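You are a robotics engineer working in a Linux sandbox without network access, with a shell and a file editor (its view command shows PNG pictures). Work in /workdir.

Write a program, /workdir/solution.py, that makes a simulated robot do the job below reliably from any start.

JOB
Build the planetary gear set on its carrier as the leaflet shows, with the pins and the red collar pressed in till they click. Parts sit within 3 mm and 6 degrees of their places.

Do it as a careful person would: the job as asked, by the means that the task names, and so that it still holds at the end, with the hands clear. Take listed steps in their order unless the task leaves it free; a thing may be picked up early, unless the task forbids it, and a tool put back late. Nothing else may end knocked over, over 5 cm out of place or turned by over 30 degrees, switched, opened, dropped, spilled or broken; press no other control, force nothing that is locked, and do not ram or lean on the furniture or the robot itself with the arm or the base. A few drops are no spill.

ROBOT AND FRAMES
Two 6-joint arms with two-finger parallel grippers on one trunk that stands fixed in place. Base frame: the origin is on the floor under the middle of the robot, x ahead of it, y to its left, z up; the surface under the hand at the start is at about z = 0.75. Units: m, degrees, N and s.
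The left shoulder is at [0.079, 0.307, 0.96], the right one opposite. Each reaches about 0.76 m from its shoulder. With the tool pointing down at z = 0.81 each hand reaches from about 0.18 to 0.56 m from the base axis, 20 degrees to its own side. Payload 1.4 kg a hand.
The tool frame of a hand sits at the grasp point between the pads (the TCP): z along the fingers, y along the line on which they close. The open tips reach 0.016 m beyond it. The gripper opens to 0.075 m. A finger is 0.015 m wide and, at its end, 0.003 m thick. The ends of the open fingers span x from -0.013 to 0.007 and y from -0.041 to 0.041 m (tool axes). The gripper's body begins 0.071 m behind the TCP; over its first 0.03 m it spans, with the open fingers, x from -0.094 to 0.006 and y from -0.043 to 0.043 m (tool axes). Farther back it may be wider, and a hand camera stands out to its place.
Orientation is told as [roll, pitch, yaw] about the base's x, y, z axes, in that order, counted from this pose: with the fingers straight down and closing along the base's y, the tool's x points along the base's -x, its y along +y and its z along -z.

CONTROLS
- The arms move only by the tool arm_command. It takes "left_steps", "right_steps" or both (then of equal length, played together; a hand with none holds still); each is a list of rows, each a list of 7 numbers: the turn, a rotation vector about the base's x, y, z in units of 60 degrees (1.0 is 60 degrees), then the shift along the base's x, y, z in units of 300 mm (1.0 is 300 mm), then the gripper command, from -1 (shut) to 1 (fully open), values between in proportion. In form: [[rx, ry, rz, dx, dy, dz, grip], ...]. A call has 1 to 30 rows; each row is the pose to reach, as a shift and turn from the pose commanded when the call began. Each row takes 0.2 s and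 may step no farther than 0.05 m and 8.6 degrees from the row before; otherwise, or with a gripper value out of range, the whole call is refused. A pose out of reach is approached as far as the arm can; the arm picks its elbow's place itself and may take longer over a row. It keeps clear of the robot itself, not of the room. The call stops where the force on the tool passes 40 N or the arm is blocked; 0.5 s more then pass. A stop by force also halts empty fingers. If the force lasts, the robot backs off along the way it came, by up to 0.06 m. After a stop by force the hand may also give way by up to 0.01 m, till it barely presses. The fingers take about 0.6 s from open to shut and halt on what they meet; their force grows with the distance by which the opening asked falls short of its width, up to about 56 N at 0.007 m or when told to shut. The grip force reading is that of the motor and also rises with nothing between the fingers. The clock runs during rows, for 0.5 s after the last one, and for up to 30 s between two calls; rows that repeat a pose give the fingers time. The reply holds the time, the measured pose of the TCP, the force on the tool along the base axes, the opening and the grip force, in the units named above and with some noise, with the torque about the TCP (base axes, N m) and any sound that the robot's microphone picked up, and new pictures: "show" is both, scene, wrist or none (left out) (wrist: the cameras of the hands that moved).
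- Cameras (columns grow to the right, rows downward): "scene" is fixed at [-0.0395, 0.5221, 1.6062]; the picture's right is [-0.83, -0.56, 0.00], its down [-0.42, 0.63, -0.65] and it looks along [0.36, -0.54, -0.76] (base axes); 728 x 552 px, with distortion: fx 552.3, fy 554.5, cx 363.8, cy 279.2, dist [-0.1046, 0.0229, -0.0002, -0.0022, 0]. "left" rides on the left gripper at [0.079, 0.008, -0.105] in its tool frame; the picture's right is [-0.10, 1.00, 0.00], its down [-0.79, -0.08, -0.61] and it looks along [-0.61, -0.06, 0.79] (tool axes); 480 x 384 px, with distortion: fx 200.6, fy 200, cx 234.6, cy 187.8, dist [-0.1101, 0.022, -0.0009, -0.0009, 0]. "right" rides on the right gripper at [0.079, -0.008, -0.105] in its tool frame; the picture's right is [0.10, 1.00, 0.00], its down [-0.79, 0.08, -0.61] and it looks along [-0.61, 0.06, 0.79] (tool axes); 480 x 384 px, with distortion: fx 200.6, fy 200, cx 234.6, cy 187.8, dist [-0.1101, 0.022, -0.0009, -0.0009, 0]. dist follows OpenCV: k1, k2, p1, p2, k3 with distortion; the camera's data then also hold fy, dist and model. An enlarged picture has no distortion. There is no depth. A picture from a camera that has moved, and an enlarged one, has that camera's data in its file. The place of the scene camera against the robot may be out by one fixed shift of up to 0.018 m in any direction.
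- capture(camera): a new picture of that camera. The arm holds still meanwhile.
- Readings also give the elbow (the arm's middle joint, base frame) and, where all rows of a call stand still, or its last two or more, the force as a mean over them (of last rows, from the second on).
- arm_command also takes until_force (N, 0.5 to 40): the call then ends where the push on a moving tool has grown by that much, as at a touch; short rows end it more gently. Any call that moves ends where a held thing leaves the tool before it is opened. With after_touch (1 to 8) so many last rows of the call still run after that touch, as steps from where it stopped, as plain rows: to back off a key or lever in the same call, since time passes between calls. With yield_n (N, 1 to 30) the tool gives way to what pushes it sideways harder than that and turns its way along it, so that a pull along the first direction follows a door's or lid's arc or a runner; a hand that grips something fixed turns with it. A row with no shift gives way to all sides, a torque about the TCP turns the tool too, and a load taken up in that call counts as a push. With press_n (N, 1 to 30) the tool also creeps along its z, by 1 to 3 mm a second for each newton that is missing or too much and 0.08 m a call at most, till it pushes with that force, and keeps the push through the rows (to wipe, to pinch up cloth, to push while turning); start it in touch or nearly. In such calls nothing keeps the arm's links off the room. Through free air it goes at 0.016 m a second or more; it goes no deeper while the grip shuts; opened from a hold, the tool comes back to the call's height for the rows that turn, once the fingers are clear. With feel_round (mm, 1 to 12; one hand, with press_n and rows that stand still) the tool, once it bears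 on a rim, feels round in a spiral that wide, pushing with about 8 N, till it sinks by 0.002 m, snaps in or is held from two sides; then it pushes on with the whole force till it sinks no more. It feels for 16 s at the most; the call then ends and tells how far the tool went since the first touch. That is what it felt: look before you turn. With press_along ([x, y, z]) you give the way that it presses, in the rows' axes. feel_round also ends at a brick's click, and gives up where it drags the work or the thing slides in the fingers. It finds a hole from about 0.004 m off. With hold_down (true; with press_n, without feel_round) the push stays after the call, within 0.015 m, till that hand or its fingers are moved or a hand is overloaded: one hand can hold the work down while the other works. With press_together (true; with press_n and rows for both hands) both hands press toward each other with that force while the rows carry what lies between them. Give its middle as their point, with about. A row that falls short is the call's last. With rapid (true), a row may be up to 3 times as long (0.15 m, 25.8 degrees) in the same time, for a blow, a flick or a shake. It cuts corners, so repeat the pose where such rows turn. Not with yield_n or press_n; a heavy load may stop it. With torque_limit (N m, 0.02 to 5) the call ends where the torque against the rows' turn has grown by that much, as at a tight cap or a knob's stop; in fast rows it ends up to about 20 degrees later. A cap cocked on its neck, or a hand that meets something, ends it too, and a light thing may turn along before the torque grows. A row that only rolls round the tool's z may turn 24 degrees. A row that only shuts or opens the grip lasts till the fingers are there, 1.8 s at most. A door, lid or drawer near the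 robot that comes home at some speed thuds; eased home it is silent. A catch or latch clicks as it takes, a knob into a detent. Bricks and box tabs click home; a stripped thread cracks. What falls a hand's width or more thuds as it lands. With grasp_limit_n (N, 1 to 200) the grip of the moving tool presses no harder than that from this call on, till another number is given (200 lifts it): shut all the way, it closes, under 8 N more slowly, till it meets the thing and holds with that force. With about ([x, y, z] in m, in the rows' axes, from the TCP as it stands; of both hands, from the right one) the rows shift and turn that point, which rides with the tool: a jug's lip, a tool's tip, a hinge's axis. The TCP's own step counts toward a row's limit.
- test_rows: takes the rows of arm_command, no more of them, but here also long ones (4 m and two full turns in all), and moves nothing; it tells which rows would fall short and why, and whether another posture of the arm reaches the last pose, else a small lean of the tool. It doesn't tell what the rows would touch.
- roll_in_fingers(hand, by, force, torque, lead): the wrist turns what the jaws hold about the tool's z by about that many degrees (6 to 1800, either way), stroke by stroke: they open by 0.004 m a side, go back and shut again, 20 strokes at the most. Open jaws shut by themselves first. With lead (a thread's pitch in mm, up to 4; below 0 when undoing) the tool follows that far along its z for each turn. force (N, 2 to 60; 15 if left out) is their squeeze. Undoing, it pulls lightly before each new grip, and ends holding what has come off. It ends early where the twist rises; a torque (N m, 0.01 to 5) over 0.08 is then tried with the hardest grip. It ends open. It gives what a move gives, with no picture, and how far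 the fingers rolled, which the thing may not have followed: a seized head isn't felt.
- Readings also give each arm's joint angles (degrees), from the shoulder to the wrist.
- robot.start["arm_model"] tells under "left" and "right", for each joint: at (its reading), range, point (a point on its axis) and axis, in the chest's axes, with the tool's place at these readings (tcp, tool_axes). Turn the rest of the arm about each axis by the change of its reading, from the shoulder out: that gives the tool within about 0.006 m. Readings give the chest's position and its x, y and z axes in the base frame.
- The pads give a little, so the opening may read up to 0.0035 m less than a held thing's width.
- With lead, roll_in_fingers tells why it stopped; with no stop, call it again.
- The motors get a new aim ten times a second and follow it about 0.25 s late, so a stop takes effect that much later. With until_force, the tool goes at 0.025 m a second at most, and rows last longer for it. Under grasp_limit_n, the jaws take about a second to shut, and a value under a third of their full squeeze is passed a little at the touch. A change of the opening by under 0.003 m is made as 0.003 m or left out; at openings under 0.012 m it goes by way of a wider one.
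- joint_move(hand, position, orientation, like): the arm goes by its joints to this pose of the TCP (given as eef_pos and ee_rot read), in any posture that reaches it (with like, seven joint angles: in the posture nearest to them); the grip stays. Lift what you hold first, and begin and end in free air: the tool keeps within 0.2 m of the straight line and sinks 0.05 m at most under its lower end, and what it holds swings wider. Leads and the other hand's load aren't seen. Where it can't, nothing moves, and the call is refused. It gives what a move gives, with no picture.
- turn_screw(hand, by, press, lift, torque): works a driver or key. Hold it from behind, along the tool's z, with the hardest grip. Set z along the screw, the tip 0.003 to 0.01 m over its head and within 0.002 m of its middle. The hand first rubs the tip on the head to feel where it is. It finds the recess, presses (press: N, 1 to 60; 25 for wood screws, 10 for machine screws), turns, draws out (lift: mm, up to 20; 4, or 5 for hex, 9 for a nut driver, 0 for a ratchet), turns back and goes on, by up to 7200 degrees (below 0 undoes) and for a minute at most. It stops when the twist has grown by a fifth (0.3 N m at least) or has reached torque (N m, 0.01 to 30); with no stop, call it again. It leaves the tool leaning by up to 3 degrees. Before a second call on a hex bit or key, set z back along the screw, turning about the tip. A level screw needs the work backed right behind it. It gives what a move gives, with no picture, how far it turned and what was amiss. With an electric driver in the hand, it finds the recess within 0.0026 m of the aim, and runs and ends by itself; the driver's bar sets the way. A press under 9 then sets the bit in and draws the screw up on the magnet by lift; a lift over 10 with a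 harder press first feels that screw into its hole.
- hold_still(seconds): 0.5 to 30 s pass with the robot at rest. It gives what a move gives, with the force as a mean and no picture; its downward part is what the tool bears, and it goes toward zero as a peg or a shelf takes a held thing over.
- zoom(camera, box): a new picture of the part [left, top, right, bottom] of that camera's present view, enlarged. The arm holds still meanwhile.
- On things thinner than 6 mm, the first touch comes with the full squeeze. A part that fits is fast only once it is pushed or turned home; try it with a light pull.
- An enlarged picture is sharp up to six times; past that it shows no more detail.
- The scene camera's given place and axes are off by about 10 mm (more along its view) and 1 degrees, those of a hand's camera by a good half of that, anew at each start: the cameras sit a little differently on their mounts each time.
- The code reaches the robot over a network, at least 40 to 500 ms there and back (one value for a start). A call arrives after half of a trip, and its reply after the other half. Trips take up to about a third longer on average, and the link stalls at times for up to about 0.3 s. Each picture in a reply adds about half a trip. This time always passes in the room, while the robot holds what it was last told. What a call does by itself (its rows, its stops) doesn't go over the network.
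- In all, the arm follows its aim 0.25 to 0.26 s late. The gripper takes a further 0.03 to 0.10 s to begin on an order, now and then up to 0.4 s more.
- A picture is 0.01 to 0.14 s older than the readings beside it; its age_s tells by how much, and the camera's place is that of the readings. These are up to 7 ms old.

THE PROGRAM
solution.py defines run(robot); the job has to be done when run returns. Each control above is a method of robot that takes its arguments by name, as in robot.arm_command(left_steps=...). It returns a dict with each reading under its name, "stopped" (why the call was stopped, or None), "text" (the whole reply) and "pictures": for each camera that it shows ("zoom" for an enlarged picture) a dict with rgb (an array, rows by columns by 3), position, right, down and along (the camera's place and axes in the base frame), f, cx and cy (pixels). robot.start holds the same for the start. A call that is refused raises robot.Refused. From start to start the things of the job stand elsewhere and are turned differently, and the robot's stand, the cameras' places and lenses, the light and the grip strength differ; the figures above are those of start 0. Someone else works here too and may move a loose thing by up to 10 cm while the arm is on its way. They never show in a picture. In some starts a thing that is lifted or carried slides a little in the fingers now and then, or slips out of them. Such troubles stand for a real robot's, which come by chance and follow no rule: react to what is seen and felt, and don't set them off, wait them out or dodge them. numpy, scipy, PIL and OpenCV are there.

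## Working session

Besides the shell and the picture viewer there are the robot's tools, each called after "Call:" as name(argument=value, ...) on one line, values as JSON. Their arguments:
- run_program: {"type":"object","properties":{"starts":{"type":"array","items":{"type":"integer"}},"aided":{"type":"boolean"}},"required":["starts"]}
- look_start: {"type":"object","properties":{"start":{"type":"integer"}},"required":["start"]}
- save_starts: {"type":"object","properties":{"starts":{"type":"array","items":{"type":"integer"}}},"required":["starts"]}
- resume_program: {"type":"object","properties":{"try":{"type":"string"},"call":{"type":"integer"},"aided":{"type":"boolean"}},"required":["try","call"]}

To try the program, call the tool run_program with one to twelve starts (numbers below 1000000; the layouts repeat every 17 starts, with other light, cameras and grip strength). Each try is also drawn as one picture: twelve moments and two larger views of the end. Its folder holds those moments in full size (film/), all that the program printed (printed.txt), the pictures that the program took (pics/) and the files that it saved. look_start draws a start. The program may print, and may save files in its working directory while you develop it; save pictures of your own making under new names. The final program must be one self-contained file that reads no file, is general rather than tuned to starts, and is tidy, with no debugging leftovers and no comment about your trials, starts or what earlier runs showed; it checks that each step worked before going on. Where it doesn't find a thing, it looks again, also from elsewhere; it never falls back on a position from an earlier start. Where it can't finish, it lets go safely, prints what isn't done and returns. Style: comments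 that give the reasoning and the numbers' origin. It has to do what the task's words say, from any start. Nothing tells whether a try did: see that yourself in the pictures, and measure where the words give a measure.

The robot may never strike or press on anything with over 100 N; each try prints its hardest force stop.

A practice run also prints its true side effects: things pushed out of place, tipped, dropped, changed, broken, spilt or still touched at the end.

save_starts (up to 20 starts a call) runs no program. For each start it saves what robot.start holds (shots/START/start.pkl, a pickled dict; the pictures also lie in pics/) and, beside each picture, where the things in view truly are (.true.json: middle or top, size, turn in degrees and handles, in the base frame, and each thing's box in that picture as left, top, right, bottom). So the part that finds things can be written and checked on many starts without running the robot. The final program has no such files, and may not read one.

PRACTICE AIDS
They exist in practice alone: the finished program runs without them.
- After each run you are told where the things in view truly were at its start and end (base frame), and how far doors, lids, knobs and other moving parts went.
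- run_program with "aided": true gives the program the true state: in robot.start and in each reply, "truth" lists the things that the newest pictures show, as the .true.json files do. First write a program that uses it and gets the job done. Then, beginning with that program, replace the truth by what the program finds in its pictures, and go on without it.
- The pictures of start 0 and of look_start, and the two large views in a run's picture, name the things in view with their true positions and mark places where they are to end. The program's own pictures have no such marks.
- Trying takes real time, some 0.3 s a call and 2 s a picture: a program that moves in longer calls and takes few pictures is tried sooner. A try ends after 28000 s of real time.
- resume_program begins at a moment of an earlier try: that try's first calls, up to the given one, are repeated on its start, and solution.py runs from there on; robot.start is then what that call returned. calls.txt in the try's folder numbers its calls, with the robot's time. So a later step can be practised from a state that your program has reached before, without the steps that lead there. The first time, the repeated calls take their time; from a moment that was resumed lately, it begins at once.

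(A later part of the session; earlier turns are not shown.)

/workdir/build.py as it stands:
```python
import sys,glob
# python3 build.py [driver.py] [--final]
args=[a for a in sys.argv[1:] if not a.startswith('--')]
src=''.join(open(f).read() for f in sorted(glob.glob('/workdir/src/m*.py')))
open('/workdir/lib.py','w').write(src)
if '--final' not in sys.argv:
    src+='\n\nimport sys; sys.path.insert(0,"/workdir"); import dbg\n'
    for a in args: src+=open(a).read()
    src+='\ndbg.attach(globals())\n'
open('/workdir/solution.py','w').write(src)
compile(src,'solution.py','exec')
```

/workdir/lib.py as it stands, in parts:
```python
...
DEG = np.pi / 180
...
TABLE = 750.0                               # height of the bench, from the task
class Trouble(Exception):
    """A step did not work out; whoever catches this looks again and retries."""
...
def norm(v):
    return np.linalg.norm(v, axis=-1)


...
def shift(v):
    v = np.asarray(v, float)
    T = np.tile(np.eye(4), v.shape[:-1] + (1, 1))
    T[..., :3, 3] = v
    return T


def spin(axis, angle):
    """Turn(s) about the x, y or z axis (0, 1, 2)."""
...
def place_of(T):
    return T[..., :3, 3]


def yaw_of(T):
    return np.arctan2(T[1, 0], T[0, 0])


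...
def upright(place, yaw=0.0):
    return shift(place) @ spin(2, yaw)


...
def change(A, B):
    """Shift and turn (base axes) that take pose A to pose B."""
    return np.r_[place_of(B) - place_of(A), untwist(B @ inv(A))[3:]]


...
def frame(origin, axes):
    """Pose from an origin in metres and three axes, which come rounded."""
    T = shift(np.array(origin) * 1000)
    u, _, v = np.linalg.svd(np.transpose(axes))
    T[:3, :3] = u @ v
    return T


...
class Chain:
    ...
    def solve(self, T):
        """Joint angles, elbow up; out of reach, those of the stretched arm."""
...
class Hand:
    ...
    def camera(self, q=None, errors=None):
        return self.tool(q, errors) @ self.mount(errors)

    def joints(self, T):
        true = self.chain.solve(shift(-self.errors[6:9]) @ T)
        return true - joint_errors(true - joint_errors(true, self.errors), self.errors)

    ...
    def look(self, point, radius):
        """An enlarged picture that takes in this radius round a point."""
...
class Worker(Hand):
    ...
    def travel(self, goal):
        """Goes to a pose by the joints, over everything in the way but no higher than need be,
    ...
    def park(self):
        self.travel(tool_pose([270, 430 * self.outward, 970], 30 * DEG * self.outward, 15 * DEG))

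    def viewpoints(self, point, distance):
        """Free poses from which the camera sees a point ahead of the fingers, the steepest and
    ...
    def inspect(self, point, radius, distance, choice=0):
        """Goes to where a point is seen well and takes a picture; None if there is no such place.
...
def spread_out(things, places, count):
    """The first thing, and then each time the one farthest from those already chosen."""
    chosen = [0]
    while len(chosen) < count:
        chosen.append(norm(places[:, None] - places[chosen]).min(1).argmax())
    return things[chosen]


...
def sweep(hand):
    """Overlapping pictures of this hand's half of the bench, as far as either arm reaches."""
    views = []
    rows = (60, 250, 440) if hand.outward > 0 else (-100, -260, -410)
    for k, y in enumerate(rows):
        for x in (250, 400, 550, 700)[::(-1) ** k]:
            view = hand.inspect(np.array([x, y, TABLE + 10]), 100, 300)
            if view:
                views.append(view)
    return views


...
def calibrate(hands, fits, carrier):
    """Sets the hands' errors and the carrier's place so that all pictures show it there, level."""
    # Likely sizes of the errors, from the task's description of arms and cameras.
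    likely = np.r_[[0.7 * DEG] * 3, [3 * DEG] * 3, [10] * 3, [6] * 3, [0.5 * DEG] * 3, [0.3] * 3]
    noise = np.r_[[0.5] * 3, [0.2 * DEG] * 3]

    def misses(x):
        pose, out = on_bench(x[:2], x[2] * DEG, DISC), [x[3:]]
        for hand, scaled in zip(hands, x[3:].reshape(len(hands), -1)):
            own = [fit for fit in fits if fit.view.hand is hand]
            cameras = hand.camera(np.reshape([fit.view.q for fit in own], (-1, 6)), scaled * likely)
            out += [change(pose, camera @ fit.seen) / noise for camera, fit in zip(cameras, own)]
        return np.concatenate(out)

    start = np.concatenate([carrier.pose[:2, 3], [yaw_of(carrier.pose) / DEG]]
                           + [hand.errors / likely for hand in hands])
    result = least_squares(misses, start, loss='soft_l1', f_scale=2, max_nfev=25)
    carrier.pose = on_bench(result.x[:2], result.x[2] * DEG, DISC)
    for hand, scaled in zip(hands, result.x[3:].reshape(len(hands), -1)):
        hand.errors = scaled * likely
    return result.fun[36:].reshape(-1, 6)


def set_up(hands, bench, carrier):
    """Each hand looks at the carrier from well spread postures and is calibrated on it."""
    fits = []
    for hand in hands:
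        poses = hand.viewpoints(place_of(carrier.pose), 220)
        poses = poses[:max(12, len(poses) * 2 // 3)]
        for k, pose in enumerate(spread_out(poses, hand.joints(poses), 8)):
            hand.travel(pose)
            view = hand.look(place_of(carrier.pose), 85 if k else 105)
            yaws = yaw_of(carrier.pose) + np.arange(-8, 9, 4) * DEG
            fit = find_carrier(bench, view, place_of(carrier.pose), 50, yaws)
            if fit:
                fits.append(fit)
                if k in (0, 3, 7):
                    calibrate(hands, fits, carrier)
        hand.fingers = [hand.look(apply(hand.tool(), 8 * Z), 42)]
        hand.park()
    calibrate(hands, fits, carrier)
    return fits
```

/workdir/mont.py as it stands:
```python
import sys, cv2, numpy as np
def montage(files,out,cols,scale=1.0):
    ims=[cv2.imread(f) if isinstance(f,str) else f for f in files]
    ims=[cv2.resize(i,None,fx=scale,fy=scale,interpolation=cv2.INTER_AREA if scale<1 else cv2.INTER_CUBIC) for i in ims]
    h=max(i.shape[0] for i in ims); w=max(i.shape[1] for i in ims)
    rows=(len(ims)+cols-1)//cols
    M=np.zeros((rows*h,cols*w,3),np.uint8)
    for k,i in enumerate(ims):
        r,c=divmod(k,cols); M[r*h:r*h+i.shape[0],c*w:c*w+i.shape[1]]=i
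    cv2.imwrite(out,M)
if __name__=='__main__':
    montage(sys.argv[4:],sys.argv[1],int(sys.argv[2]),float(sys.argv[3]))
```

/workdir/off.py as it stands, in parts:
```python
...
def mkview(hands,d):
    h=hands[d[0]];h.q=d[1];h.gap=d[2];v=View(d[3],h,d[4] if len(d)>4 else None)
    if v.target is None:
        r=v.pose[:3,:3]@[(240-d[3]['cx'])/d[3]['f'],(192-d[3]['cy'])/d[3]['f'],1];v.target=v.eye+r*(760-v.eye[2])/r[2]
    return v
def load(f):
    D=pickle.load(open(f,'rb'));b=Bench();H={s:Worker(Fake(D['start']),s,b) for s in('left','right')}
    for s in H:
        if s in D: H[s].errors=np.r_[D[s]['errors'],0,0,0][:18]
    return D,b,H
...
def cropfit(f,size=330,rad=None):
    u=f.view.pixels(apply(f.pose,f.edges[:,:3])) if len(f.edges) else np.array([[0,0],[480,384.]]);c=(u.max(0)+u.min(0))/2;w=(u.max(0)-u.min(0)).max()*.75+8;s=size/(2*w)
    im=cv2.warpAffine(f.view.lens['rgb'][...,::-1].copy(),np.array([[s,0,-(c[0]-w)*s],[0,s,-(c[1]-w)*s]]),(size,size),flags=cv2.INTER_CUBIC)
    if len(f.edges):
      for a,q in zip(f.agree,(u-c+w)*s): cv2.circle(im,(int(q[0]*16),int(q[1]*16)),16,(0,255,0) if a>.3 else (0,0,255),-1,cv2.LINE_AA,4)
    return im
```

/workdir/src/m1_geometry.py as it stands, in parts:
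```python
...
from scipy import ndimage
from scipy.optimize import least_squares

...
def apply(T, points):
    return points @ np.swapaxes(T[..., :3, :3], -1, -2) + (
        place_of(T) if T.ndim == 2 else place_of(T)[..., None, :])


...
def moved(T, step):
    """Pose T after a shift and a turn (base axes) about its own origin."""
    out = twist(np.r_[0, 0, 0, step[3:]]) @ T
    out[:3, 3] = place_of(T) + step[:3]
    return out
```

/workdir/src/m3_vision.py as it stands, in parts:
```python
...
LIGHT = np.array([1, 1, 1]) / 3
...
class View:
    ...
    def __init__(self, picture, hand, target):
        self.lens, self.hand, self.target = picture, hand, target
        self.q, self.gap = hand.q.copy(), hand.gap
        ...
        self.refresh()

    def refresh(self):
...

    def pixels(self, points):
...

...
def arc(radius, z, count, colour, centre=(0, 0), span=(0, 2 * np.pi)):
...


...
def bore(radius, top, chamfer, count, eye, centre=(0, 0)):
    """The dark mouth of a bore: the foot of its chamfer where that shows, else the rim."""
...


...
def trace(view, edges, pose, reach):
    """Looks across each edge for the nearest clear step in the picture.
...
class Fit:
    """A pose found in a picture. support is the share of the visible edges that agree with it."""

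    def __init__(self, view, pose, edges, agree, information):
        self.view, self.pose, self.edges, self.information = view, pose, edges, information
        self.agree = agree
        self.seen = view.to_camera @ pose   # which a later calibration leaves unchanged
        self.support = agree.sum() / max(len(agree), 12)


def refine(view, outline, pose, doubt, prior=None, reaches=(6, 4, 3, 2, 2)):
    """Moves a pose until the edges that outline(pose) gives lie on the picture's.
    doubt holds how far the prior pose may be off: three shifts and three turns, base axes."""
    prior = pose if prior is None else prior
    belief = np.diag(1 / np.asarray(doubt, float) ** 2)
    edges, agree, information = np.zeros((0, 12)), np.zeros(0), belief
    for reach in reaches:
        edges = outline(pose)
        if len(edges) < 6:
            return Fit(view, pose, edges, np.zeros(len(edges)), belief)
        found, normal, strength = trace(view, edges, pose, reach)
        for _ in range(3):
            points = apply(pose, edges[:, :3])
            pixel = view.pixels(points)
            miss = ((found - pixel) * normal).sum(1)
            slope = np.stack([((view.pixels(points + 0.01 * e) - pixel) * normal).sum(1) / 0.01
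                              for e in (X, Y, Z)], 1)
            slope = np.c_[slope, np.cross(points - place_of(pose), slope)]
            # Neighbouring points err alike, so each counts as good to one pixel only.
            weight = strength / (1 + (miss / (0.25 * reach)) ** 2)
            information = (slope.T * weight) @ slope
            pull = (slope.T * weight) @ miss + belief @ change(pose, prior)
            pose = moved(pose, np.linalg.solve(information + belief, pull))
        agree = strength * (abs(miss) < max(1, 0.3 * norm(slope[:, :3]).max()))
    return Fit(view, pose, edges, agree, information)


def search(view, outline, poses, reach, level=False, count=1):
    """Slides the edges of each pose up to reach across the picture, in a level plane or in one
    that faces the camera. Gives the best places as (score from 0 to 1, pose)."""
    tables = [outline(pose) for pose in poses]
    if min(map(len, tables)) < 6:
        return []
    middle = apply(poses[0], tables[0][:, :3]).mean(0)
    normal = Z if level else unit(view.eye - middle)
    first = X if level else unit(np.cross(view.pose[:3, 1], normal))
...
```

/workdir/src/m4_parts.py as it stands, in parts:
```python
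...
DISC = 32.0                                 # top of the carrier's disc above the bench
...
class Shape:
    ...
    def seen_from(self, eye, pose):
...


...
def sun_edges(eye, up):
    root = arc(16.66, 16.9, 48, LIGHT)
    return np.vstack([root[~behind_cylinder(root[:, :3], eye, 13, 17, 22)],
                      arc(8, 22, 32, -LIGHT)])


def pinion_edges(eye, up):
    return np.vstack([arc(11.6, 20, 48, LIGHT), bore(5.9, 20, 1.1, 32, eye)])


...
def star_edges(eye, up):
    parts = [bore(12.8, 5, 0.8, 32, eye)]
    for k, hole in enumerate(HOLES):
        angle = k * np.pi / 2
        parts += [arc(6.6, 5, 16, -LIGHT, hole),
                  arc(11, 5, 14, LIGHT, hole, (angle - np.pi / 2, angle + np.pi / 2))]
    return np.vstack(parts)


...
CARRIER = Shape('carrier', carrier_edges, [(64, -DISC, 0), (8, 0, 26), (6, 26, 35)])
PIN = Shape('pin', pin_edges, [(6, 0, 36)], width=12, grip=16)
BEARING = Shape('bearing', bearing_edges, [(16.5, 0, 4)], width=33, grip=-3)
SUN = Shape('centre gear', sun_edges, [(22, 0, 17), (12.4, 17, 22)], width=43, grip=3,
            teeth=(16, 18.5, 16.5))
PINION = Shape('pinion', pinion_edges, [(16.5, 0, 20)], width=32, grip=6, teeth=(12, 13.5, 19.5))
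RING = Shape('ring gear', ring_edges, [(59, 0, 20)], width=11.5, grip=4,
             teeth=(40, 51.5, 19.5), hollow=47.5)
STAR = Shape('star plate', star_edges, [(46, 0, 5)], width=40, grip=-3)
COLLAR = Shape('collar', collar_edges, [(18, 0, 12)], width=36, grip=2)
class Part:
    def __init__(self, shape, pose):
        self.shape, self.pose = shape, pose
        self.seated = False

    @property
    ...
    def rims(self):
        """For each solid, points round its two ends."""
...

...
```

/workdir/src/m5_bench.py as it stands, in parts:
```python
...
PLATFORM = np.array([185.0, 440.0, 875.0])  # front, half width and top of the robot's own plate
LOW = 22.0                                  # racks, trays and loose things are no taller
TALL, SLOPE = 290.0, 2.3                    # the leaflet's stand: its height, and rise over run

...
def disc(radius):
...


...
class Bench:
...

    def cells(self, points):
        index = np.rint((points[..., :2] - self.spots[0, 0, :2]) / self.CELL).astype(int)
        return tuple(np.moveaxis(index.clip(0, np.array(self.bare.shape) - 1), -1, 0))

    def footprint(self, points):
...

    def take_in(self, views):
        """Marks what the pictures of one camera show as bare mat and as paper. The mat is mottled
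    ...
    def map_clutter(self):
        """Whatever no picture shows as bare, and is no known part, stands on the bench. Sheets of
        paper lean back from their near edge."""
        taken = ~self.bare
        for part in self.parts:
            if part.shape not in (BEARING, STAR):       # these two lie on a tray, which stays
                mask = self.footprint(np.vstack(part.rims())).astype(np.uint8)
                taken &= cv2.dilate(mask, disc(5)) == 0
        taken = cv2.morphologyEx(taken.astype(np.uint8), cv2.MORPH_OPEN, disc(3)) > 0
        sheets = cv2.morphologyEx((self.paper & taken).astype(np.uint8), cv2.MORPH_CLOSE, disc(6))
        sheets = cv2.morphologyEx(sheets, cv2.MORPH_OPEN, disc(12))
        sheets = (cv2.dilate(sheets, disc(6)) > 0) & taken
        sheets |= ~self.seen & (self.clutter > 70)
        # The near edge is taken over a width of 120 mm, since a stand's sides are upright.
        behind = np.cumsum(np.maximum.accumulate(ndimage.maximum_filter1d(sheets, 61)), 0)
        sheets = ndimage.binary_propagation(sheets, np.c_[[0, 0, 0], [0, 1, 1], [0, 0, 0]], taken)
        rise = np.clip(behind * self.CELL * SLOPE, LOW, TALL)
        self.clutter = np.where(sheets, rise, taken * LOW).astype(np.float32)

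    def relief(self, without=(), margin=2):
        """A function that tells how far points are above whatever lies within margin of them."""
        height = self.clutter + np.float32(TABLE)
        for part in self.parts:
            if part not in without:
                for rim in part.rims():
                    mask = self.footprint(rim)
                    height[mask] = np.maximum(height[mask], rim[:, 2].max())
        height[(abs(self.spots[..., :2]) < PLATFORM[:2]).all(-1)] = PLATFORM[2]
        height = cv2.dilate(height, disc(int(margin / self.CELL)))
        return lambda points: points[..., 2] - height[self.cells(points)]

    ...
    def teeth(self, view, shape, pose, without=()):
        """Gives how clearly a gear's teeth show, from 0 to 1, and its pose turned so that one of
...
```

View /workdir/v/a.png

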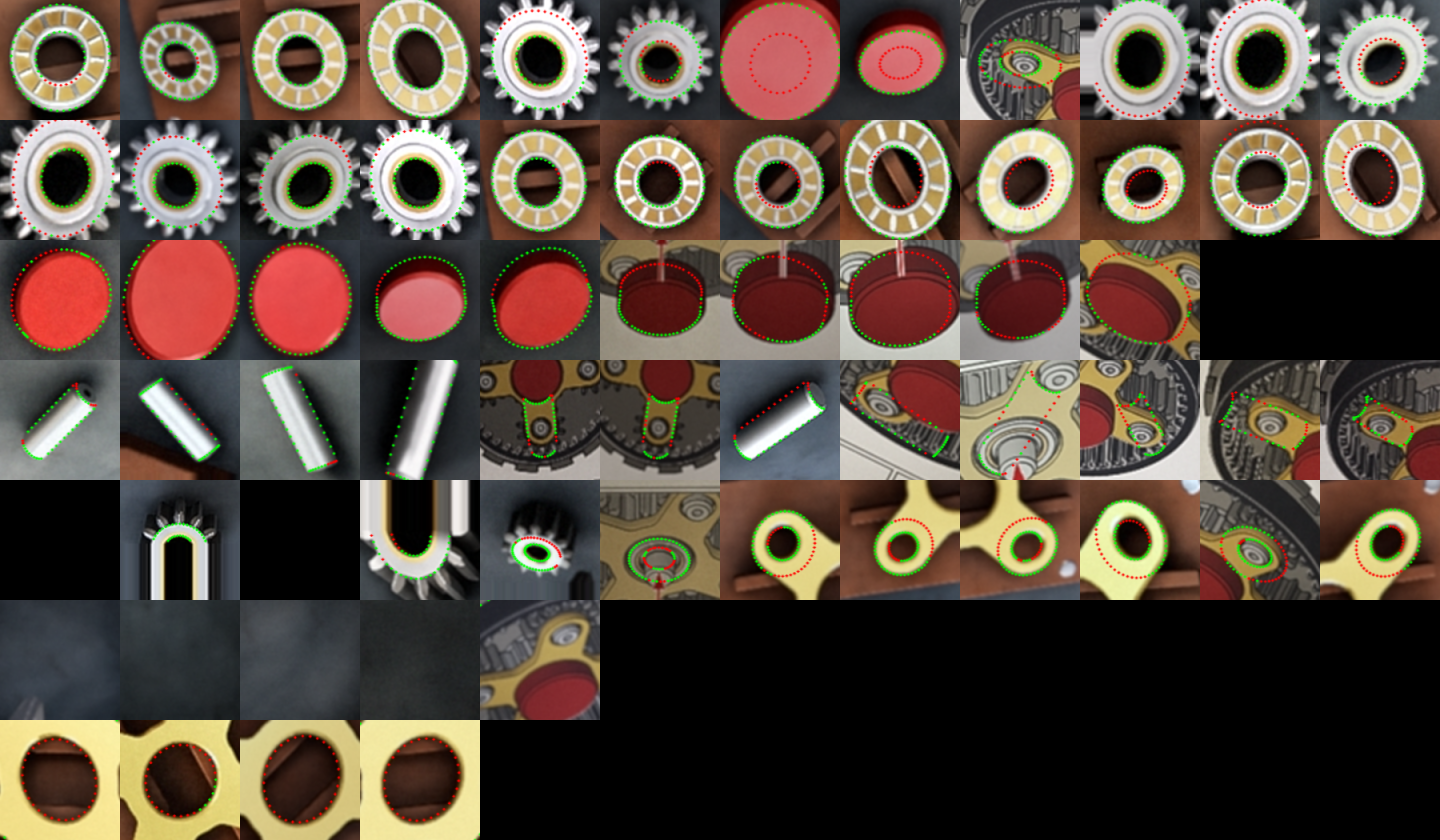

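```bash
cd /workdir; python3 - <<'E'
s=open('src/m4_parts.py').read()
s=s.replace("parts = [bore(12.8, 5, 0.8, 32, eye)]","parts = [arc(13.6, 5, 32, -LIGHT)]")
s=s.replace("""        self.seated = False
""","""        self.seat = None                    # its place on the carrier, once it is in it
        self.failures = []                  # tool poses in which a grasp has failed
""")
open('src/m4_parts.py','w').write(s)
s=open('src/m3_vision.py').read()
s=s.replace('''def refine(view, outline, pose, doubt, prior=None, reaches=(6, 4, 3, 2, 2)):
    """Moves a pose until the edges that outline(pose) gives lie on the picture's.
    doubt holds how far the prior pose may be off: three shifts and three turns, base axes."""
    prior = pose if prior is None else prior
    belief = np.diag(1 / np.asarray(doubt, float) ** 2)
''','''def belief_of(shifts, turns, frame=np.eye(4)):
    """Weights of a pose that may be off by these mm and degrees along and about a frame's axes."""
    doubt = np.r_[np.ones(3) * shifts, np.ones(3) * turns * DEG]
    axes = np.kron(np.eye(2), frame[:3, :3]) / doubt
    return axes @ axes.T


def refine(view, outline, pose, belief, prior=None, reaches=(6, 4, 3, 2, 2)):
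    """Moves a pose until the edges that outline(pose) gives lie on the picture's, while belief
    draws it to the prior pose."""
    prior = pose if prior is None else prior
''')
s=s.replace('''    def __init__(self, view, pose, edges, agree, information):
        self.view, self.pose, self.edges, self.information = view, pose, edges, information
        self.agree = agree
''','''    def __init__(self, view, pose, edges, agree):
        self.view, self.pose, self.edges, self.agree = view, pose, edges, agree
''')
s=s.replace("    edges, agree, information = np.zeros((0, 12)), np.zeros(0), belief\n","")
s=s.replace("return Fit(view, pose, edges, np.zeros(len(edges)), belief)","return Fit(view, pose, edges, np.zeros(len(edges)))")
s=s.replace("return Fit(view, pose, edges, agree, information)","return Fit(view, pose, edges, agree)")
open('src/m3_vision.py','w').write(s)
s=open('src/m5_bench.py').read()
a=s.index('        taken = ~self.bare\n');b=s.index('    def relief(')
s=s[:a]+'''        taken = ~self.bare
        for part in self.parts:
            if part.shape not in (BEARING, STAR):       # these two lie on a tray, which stays
                mask = self.footprint(np.vstack(part.rims())).astype(np.uint8)
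                taken &= cv2.dilate(mask, disc(5)) == 0
        taken = cv2.morphologyEx(taken.astype(np.uint8), cv2.MORPH_OPEN, disc(3)) > 0
        sheets = cv2.morphologyEx((self.paper & taken).astype(np.uint8), cv2.MORPH_CLOSE, disc(6))
        sheets = cv2.morphologyEx(sheets, cv2.MORPH_OPEN, disc(12))
        sheets = (cv2.dilate(sheets, disc(6)) > 0) & taken
        sheets |= ~self.seen & (self.clutter > 70)
        sheets = ndimage.binary_propagation(sheets, np.outer([0, 1, 1], [0, 1, 0]), taken)
        # The near edge is taken over a width of 120 mm, since a stand's sides are upright.
        behind = np.cumsum(ndimage.maximum_filter1d(sheets, 61), 0) * self.CELL
        self.clutter = np.where(sheets, (behind * SLOPE).clip(LOW, TALL), taken * LOW)
        self.clutter = self.clutter.astype(np.float32)
        for part in self.parts:
            if part.shape in (BEARING, STAR):
                near = norm(self.spots - part.middle) < part.shape.radius + 45
                self.clutter[near & (self.clutter == LOW)] = TRAY

'''+s[b:]
s=s.replace("LOW = 22.0                                  # racks, trays and loose things are no taller\n","LOW, TRAY = 22.0, 6.0                       # height of racks and loose things; of the tray's plate\n")
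open('src/m5_bench.py','w').write(s)
E
cat > src/m7_survey.py <<'E'


# ------------------------------------------------------- survey and calibration

# How many of each there are, in the order in which they are told apart: the later ones have
# plain outlines that pieces of the earlier ones share.
SET = {RING: 1, STAR: 1, SUN: 1, COLLAR: 1, PINION: 4, BEARING: 1, PIN: 4}


def on_bench(place, yaw=0.0, height=0.0):
    return upright([place[0], place[1], TABLE + height], yaw)


def resting_poses(shape, place):
    """The ways in which a part may lie at a place."""
    if shape is PIN:
        lying = shift(6 * Z) @ spin(1, np.pi / 2) @ shift(-18 * Z)
        return [on_bench(place, yaw) @ lying for yaw in np.arange(0, 180, 12) * DEG]
    if shape is STAR:
        return [on_bench(place, yaw, 9) for yaw in np.arange(0, 90, 6) * DEG]
    return [on_bench(place, 0, 9 if shape is BEARING else 0)]


def resting_belief(shape, reach):
    """Thin parts lie on rails, or aslant beside one; the others flat on the bench."""
    if shape in (BEARING, STAR):
        return belief_of([reach, reach, 6], 12)
    return belief_of([reach, reach, 2], [1.5, 1.5, 12])


def examine(bench, view, shape, pose, belief, without=(), prior=None):
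    """Fits a shape near a pose; None unless the picture bears it out."""
    fit = refine(view, bench.outline(view, shape, without), pose, belief, prior)
    fit.share = fit.agree.sum() / len(shape.seen_from(view.eye, fit.pose))
    clarity = 1
    if shape.teeth:
        clarity, fit.pose = bench.teeth(view, shape, fit.pose, without)
    # The ring is dark on a dark mat, so it is known mainly by its teeth.
    needed = 0.25 if shape is RING else 0.55
    return fit if fit.support > needed and fit.share > needed / 2 and clarity > 0.48 else None


def discover(bench, shape, views, reach):
    """Adds the parts of this kind that the pictures show and that are not known yet."""
    fits = []
    for view in views:
        found = search(view, lambda pose: shape.seen_from(view.eye, pose),
                       resting_poses(shape, view.target), reach, level=True, count=SET[shape] + 1)
        for score, pose in found:
            if score > (0.25 if shape.teeth else 0.5 if shape is STAR else 0.68):
                fit = examine(bench, view, shape, pose, resting_belief(shape, 5), bench.parts)
                if fit and (shape.teeth or fit.share > 0.6):
                    fits.append(fit)
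    for fit in sorted(fits, key=lambda fit: -fit.share):
        part = Part(shape, fit.pose)
        known = any(norm((other.middle - part.middle)[:2]) < max(other.shape.radius, 10) + 2
                    for other in bench.parts)
        drawn = bench.clutter[bench.cells(part.middle)] > 3 * LOW and not bench.bare[
            norm(bench.spots - part.middle) < shape.radius + 20].any()
        if not known and not drawn and len(bench.of_kind(shape)) < SET[shape]:
            bench.parts.append(part)


def sweep(hand, offset=0):
    """Overlapping pictures of this hand's half of the bench, as far as either arm reaches."""
    views = []
    rows = (70, 230, 390) if hand.outward > 0 else (-90, -240, -390)
    for k, y in enumerate(rows):
        for x in (260, 410, 560, 710)[::(-1) ** k]:
            view = hand.inspect(np.array([x - offset, y + offset, TABLE + 10]), 120, 300)
            if view:
                views.append(view)
    hand.park()
    return views


def find_carrier(bench, view, place, reach, yaws):
    outline = bench.outline(view, CARRIER, bench.parts)
    poses = [on_bench(place, yaw, DISC) for yaw in yaws]
    fits = [refine(view, outline, pose, belief_of(30, 6), reaches=(10, 6, 4, 3, 2, 2))
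            for score, pose in search(view, outline, poses, reach, level=True) if score > 0.2]
    return fits[0] if fits and fits[0].support > 0.6 and len(fits[0].edges) > 120 else None


def calibrate(hands, fits, carrier):
    """Sets the hands' errors and the carrier's place so that all pictures show it there, level."""
    # Likely sizes of the errors, from the task's description of arms and cameras.
    likely = np.r_[[0.7 * DEG] * 3, [3 * DEG] * 3, [10] * 3, [6] * 3, [0.5 * DEG] * 3, [0.3] * 3]
    noise = np.r_[[0.5] * 3, [0.2 * DEG] * 3]

    def misses(x):
        pose, out = on_bench(x[:2], x[2] * DEG, DISC), [x[3:]]
        for hand, scaled in zip(hands, x[3:].reshape(len(hands), -1)):
            own = [fit for fit in fits if fit.view.hand is hand]
            cameras = hand.camera(np.reshape([fit.view.q for fit in own], (-1, 6)), scaled * likely)
            out += [change(pose, camera @ fit.seen) / noise for camera, fit in zip(cameras, own)]
        return np.concatenate(out)

    start = np.concatenate([carrier.pose[:2, 3], [yaw_of(carrier.pose) / DEG]]
                           + [hand.errors / likely for hand in hands])
    result = least_squares(misses, start, loss='soft_l1', f_scale=2, max_nfev=25)
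    carrier.pose = on_bench(result.x[:2], result.x[2] * DEG, DISC)
    for hand, scaled in zip(hands, result.x[3:].reshape(len(hands), -1)):
        hand.errors = scaled * likely


def set_up(hands, bench, carrier):
    """Each hand looks at the carrier from well spread postures and is calibrated on it."""
    fits = []
    for hand in hands:
        poses = hand.viewpoints(place_of(carrier.pose), 220)
        poses = poses[:max(12, len(poses) * 2 // 3)]
        for k, pose in enumerate(spread_out(poses, hand.joints(poses), 8)):
            hand.travel(pose)
            view = hand.look(place_of(carrier.pose), 85 if k else 105)
            yaws = yaw_of(carrier.pose) + np.arange(-8, 9, 4) * DEG
            fit = find_carrier(bench, view, place_of(carrier.pose), 50, yaws)
            if fit:
                fits.append(fit)
                if k in (0, 3):
                    calibrate(hands, fits, carrier)
        calibrate(hands, fits, carrier)
        hand.park()


def survey(hands, bench):
    """Finds the carrier, calibrates the hands on it, and then finds the parts. Gives the carrier."""
    views, fits = [], []
    for hand in hands:
        hand.park()
    for offset in (0, 75):
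        for hand in hands:
            views += sweep(hand, offset)
        fits = [find_carrier(bench, view, view.target, 130, np.arange(-45, 45, 7.5) * DEG)
                for view in views if abs(view.target[1]) < 260]
        fits = [fit for fit in fits if fit]
        if fits:
            break
    else:
        raise Trouble('the carrier was not found')
    best = max(fits, key=lambda fit: fit.agree.sum()).pose
    carrier = Part(CARRIER, on_bench(place_of(best), yaw_of(best), DISC))
    bench.parts.append(carrier)
    set_up(hands, bench, carrier)
    for view in views:
        view.refresh()
    for hand in hands:
        bench.take_in([view for view in views if view.hand is hand])
    bench.map_clutter()
    for shape in SET:
        discover(bench, shape, views, 170)
    bench.map_clutter()
    return carrier
E
python3 - <<'E'
s=open('/workdir/src/m5_bench.py').read()
s=s.replace('''    def cells(self, points):''','''    def of_kind(self, shape):
        return [part for part in self.parts if part.shape is shape]

    def cells(self, points):''')
open('/workdir/src/m5_bench.py','w').write(s)
E
cat >> off.py <<'E'
def drawmap(b,s=.8):
    im=np.dstack([(b.clutter*255/290)*(b.clutter>22),b.bare*90+(b.clutter==TRAY)*60,((b.clutter>0)&(b.clutter<=22))*200]).astype(np.uint8)
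    im[b.clutter>22]+=np.array([0,0,60],np.uint8)
    for p in b.parts:
        for r in p.rims(): im[b.footprint(r)]={PIN:(255,255,255),PINION:(0,255,255),SUN:(255,255,0),RING:(255,0,255)}.get(p.shape,(160,160,160))
    return cv2.resize(im[100:500,80:700][::-1,::-1],None,fx=s,fy=s,interpolation=cv2.INTER_AREA)
E
cat > o7.py <<'E'
from off import *
import time
S=pickle.load(open('cal.pkl','rb'));ims=[]
for st in (0,16,3,5,7,9,12,14):
    D,b,H=load(f'runs/016_start{st}/log.pkl');t=time.time()
    for s in H:H[s].errors=S[st][1][s]
    V=[mkview(H,d) for d in D['views']];b.parts.append(Part(CARRIER,S[st][0]))
    for h in H.values(): b.take_in([v for v in V if v.hand is h])
    b.map_clutter();t1=time.time()
    for sh in SET: discover(b,sh,V,150)
    b.map_clutter();print(st,[len(b.of_kind(s)) for s in SET],round(t1-t,1),round(time.time()-t1,1));ims.append(drawmap(b))
montage(ims,'v/a.png',3)
E
python3 build.py; rm -f v/a.png; python3 o7.py
```

```text
0 [1, 1, 1, 1, 1, 1, 4] 0.9 18.0
16 [1, 1, 1, 1, 4, 1, 4] 0.8 17.9
3 [1, 1, 1, 1, 4, 1, 4] 0.7 17.8
5 [1, 1, 0, 1, 2, 1, 4] 0.7 17.3
7 [1, 1, 1, 1, 2, 1, 4] 0.7 17.7
9 [1, 1, 1, 1, 3, 1, 4] 0.7 17.4
12 [1, 1, 1, 0, 3, 1, 4] 0.7 17.8
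14 [1, 1, 1, 1, 3, 1, 4] 0.7 17.1
```

View /workdir/v/a.png

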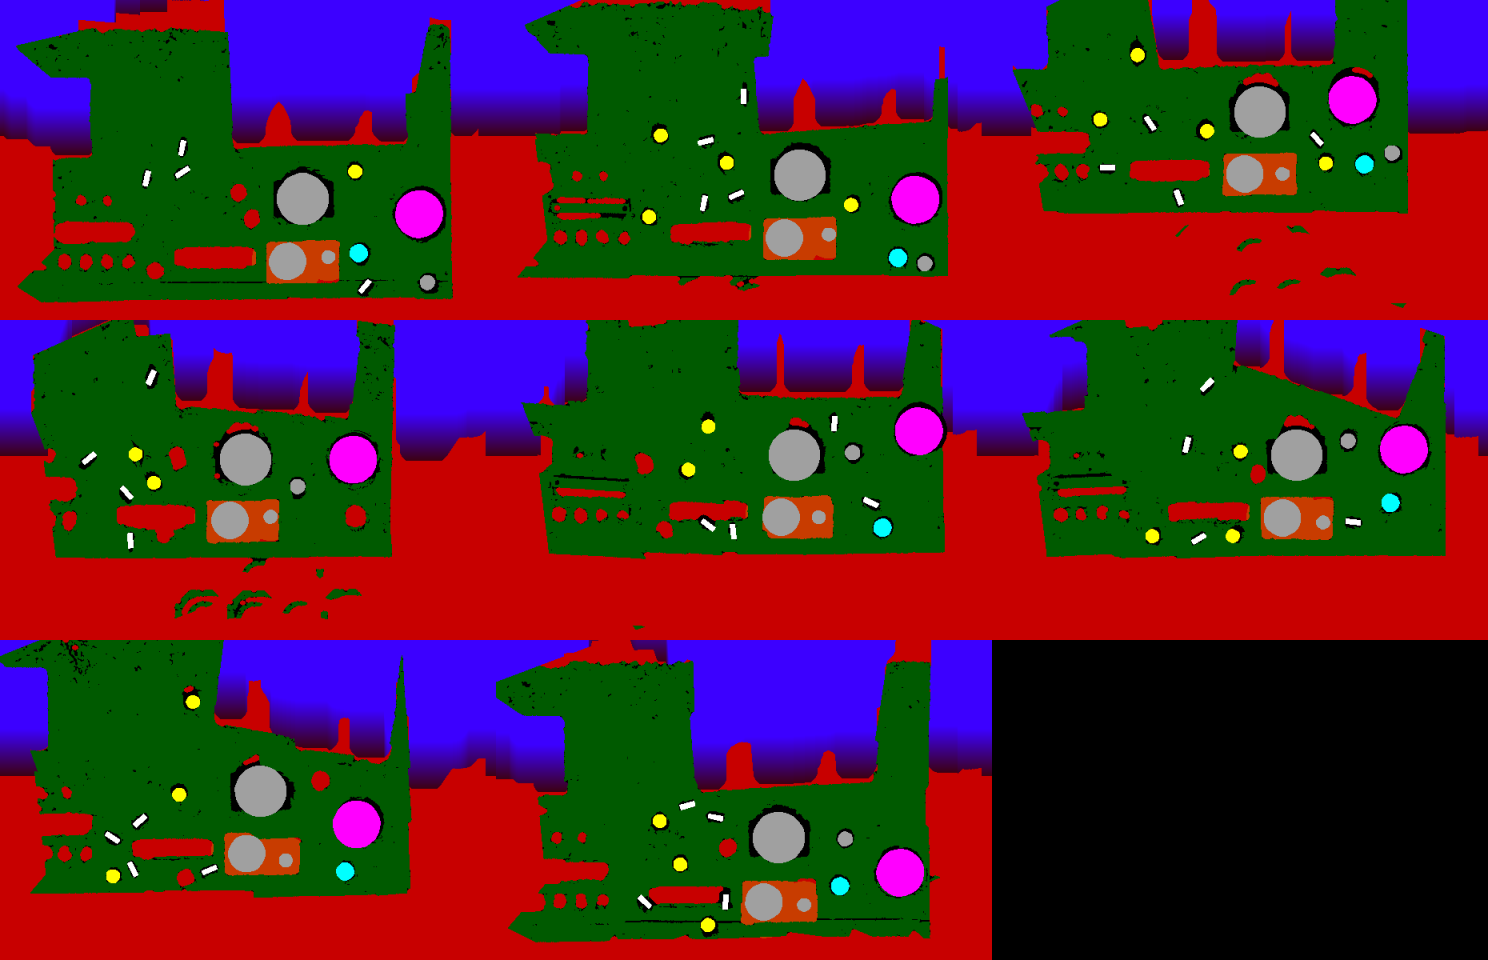

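```bash
cd /workdir; cat > o8.py <<'E'
from off import *
S=pickle.load(open('cal.pkl','rb'));ims=[]
for st,sh in ((0,PINION),(12,COLLAR),(5,SUN),(7,PINION)):
    D,b,H=load(f'runs/016_start{st}/log.pkl')
    for s in H:H[s].errors=S[st][1][s]
    V=[mkview(H,d) for d in D['views']]
    for v in V:
        for sc,T in search(v,lambda T:sh.seen_from(v.eye,T),resting_poses(sh,v.target),150,True,SET[sh]):
            if sc>.8 and b.teeth(v,SUN if sh is COLLAR else sh,T)[0]>(0 if sh is COLLAR else .4):
                f=refine(v,b.outline(v,sh),T,resting_belief(sh,5));g=refine(v,b.outline(v,sh),T,belief_of([20,20,20],1.5))
                im=cropfit(f,170);cv2.putText(im,'%d %.2f %.2f|%.2f %.0f'%(st,sc,f.support,g.support,g.pose[2,3]-750),(2,12),0,.42,(0,255,255));ims.append(im)
montage(ims,'v/a.png',9)
E
rm -f v/a.png; python3 o8.py
```

```text
(no output)
```

View /workdir/v/a.png

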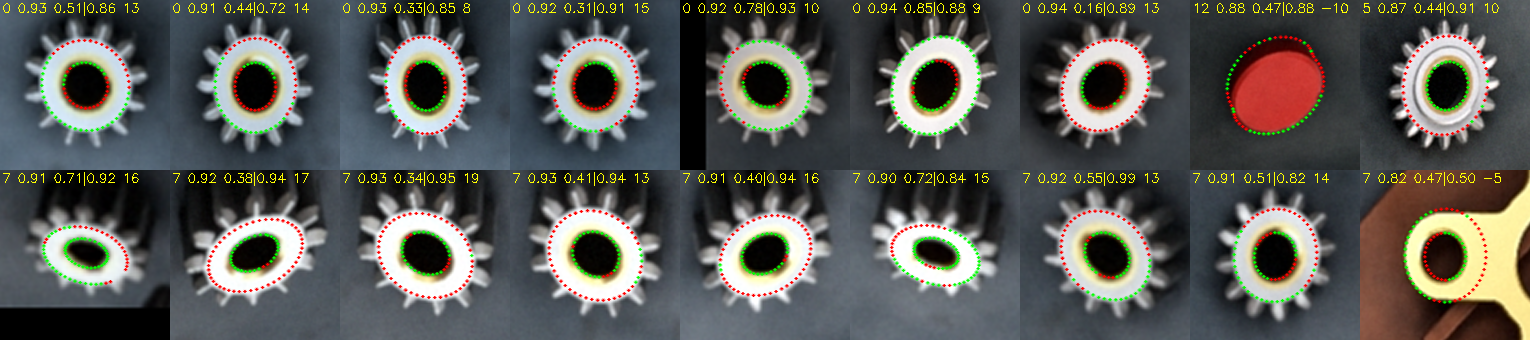

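```bash
cd /workdir; python3 - <<'E'
s=open('src/m3_vision.py').read()
a=s.index('def refine(');b=s.index('def search(')
s=s[:a]+'''def refine(view, outline, pose, belief, prior=None, reaches=(6, 4, 3, 2, 2)):
    """Moves a pose until the edges that outline(pose) gives lie on the picture's, while belief
    draws it to the prior pose. Blur and glare shift all edges of one colour in or out by some
    tenths of a millimetre, so that swell is fitted too."""
    prior, swell = pose if prior is None else prior, np.zeros(3)
    belief = block_diag(belief, np.eye(3) / 0.25 ** 2)
    for reach in reaches:
        plain = outline(pose)
        if len(plain) < 6:
            return Fit(view, pose, plain, np.zeros(len(plain)))
        kind = np.eye(3)[np.rint(plain[:, 9:].sum(1)).astype(int)]
        edges = plain.copy()
        for step in range(3):
            edges[:, :3] = plain[:, :3] + (kind @ swell)[:, None] * plain[:, 6:9]
            if step == 0:
                found, normal, strength = trace(view, edges, pose, reach)
            points = apply(pose, edges[:, :3])
            pixel = view.pixels(points)
            miss = ((found - pixel) * normal).sum(1)
            slope = np.stack([((view.pixels(points + 0.01 * e) - pixel) * normal).sum(1) / 0.01
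                              for e in (X, Y, Z)], 1)
            outward = (slope @ pose[:3, :3] * edges[:, 6:9]).sum(1)
            slope = np.c_[slope, np.cross(points - place_of(pose), slope), kind * outward[:, None]]
            # Neighbouring points err alike, so each counts as good to one pixel only.
            weighted = slope.T * strength / (1 + (miss / (0.3 * reach)) ** 2)
            pull = weighted @ miss + belief @ np.r_[change(pose, prior), -swell]
            update = np.linalg.solve(weighted @ slope + belief, pull)
            pose, swell = moved(pose, update[:6]), swell + update[6:]
        agree = strength * (abs(miss) < max(1, 0.35 * norm(slope[:, :3]).max()))
    return Fit(view, pose, edges, agree)


'''+s[b:]
open('src/m3_vision.py','w').write(s)
s=open('src/m1_geometry.py').read()
s=s.replace("from scipy.optimize","from scipy.linalg import block_diag\nfrom scipy.optimize")
open('src/m1_geometry.py','w').write(s)
s=open('src/m4_parts.py').read()
s=s.replace("arc(11.6, 20, 48, LIGHT), bore(5.9, 20, 1.1, 32, eye)","arc(11.75, 20, 48, LIGHT), bore(6.1, 20, 1, 32, eye)")
s=s.replace("arc(16.66, 16.9, 48","arc(16.75, 16.9, 48").replace("arc(8, 22, 32, -LIGHT)","arc(8.1, 22, 32, -LIGHT)")
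open('src/m4_parts.py','w').write(s)
s=open('src/m5_bench.py').read()
s=s.replace('''        sheets = (cv2.dilate(sheets, disc(6)) > 0) & taken
''','''        sheets = cv2.morphologyEx(sheets, cv2.MORPH_CLOSE, np.ones((1, 75), np.uint8))  # drawings
        sheets = (cv2.dilate(sheets, disc(7)) > 0) & taken
''')
open('src/m5_bench.py','w').write(s)
E
python3 build.py; rm -f v/a.png; python3 o7.py
```

```text
0 [1, 1, 1, 1, 4, 1, 4] 0.8 17.3
16 [1, 1, 1, 1, 4, 1, 4] 0.7 17.6
3 [1, 1, 1, 1, 4, 1, 4] 0.7 17.1
5 [1, 1, 1, 1, 4, 1, 4] 0.7 17.8
7 [1, 1, 1, 1, 4, 1, 4] 0.7 19.1
9 [1, 1, 1, 1, 4, 1, 4] 0.7 18.8
12 [1, 1, 1, 1, 4, 1, 4] 0.7 18.8
14 [1, 1, 1, 1, 4, 1, 4] 0.7 18.7
```

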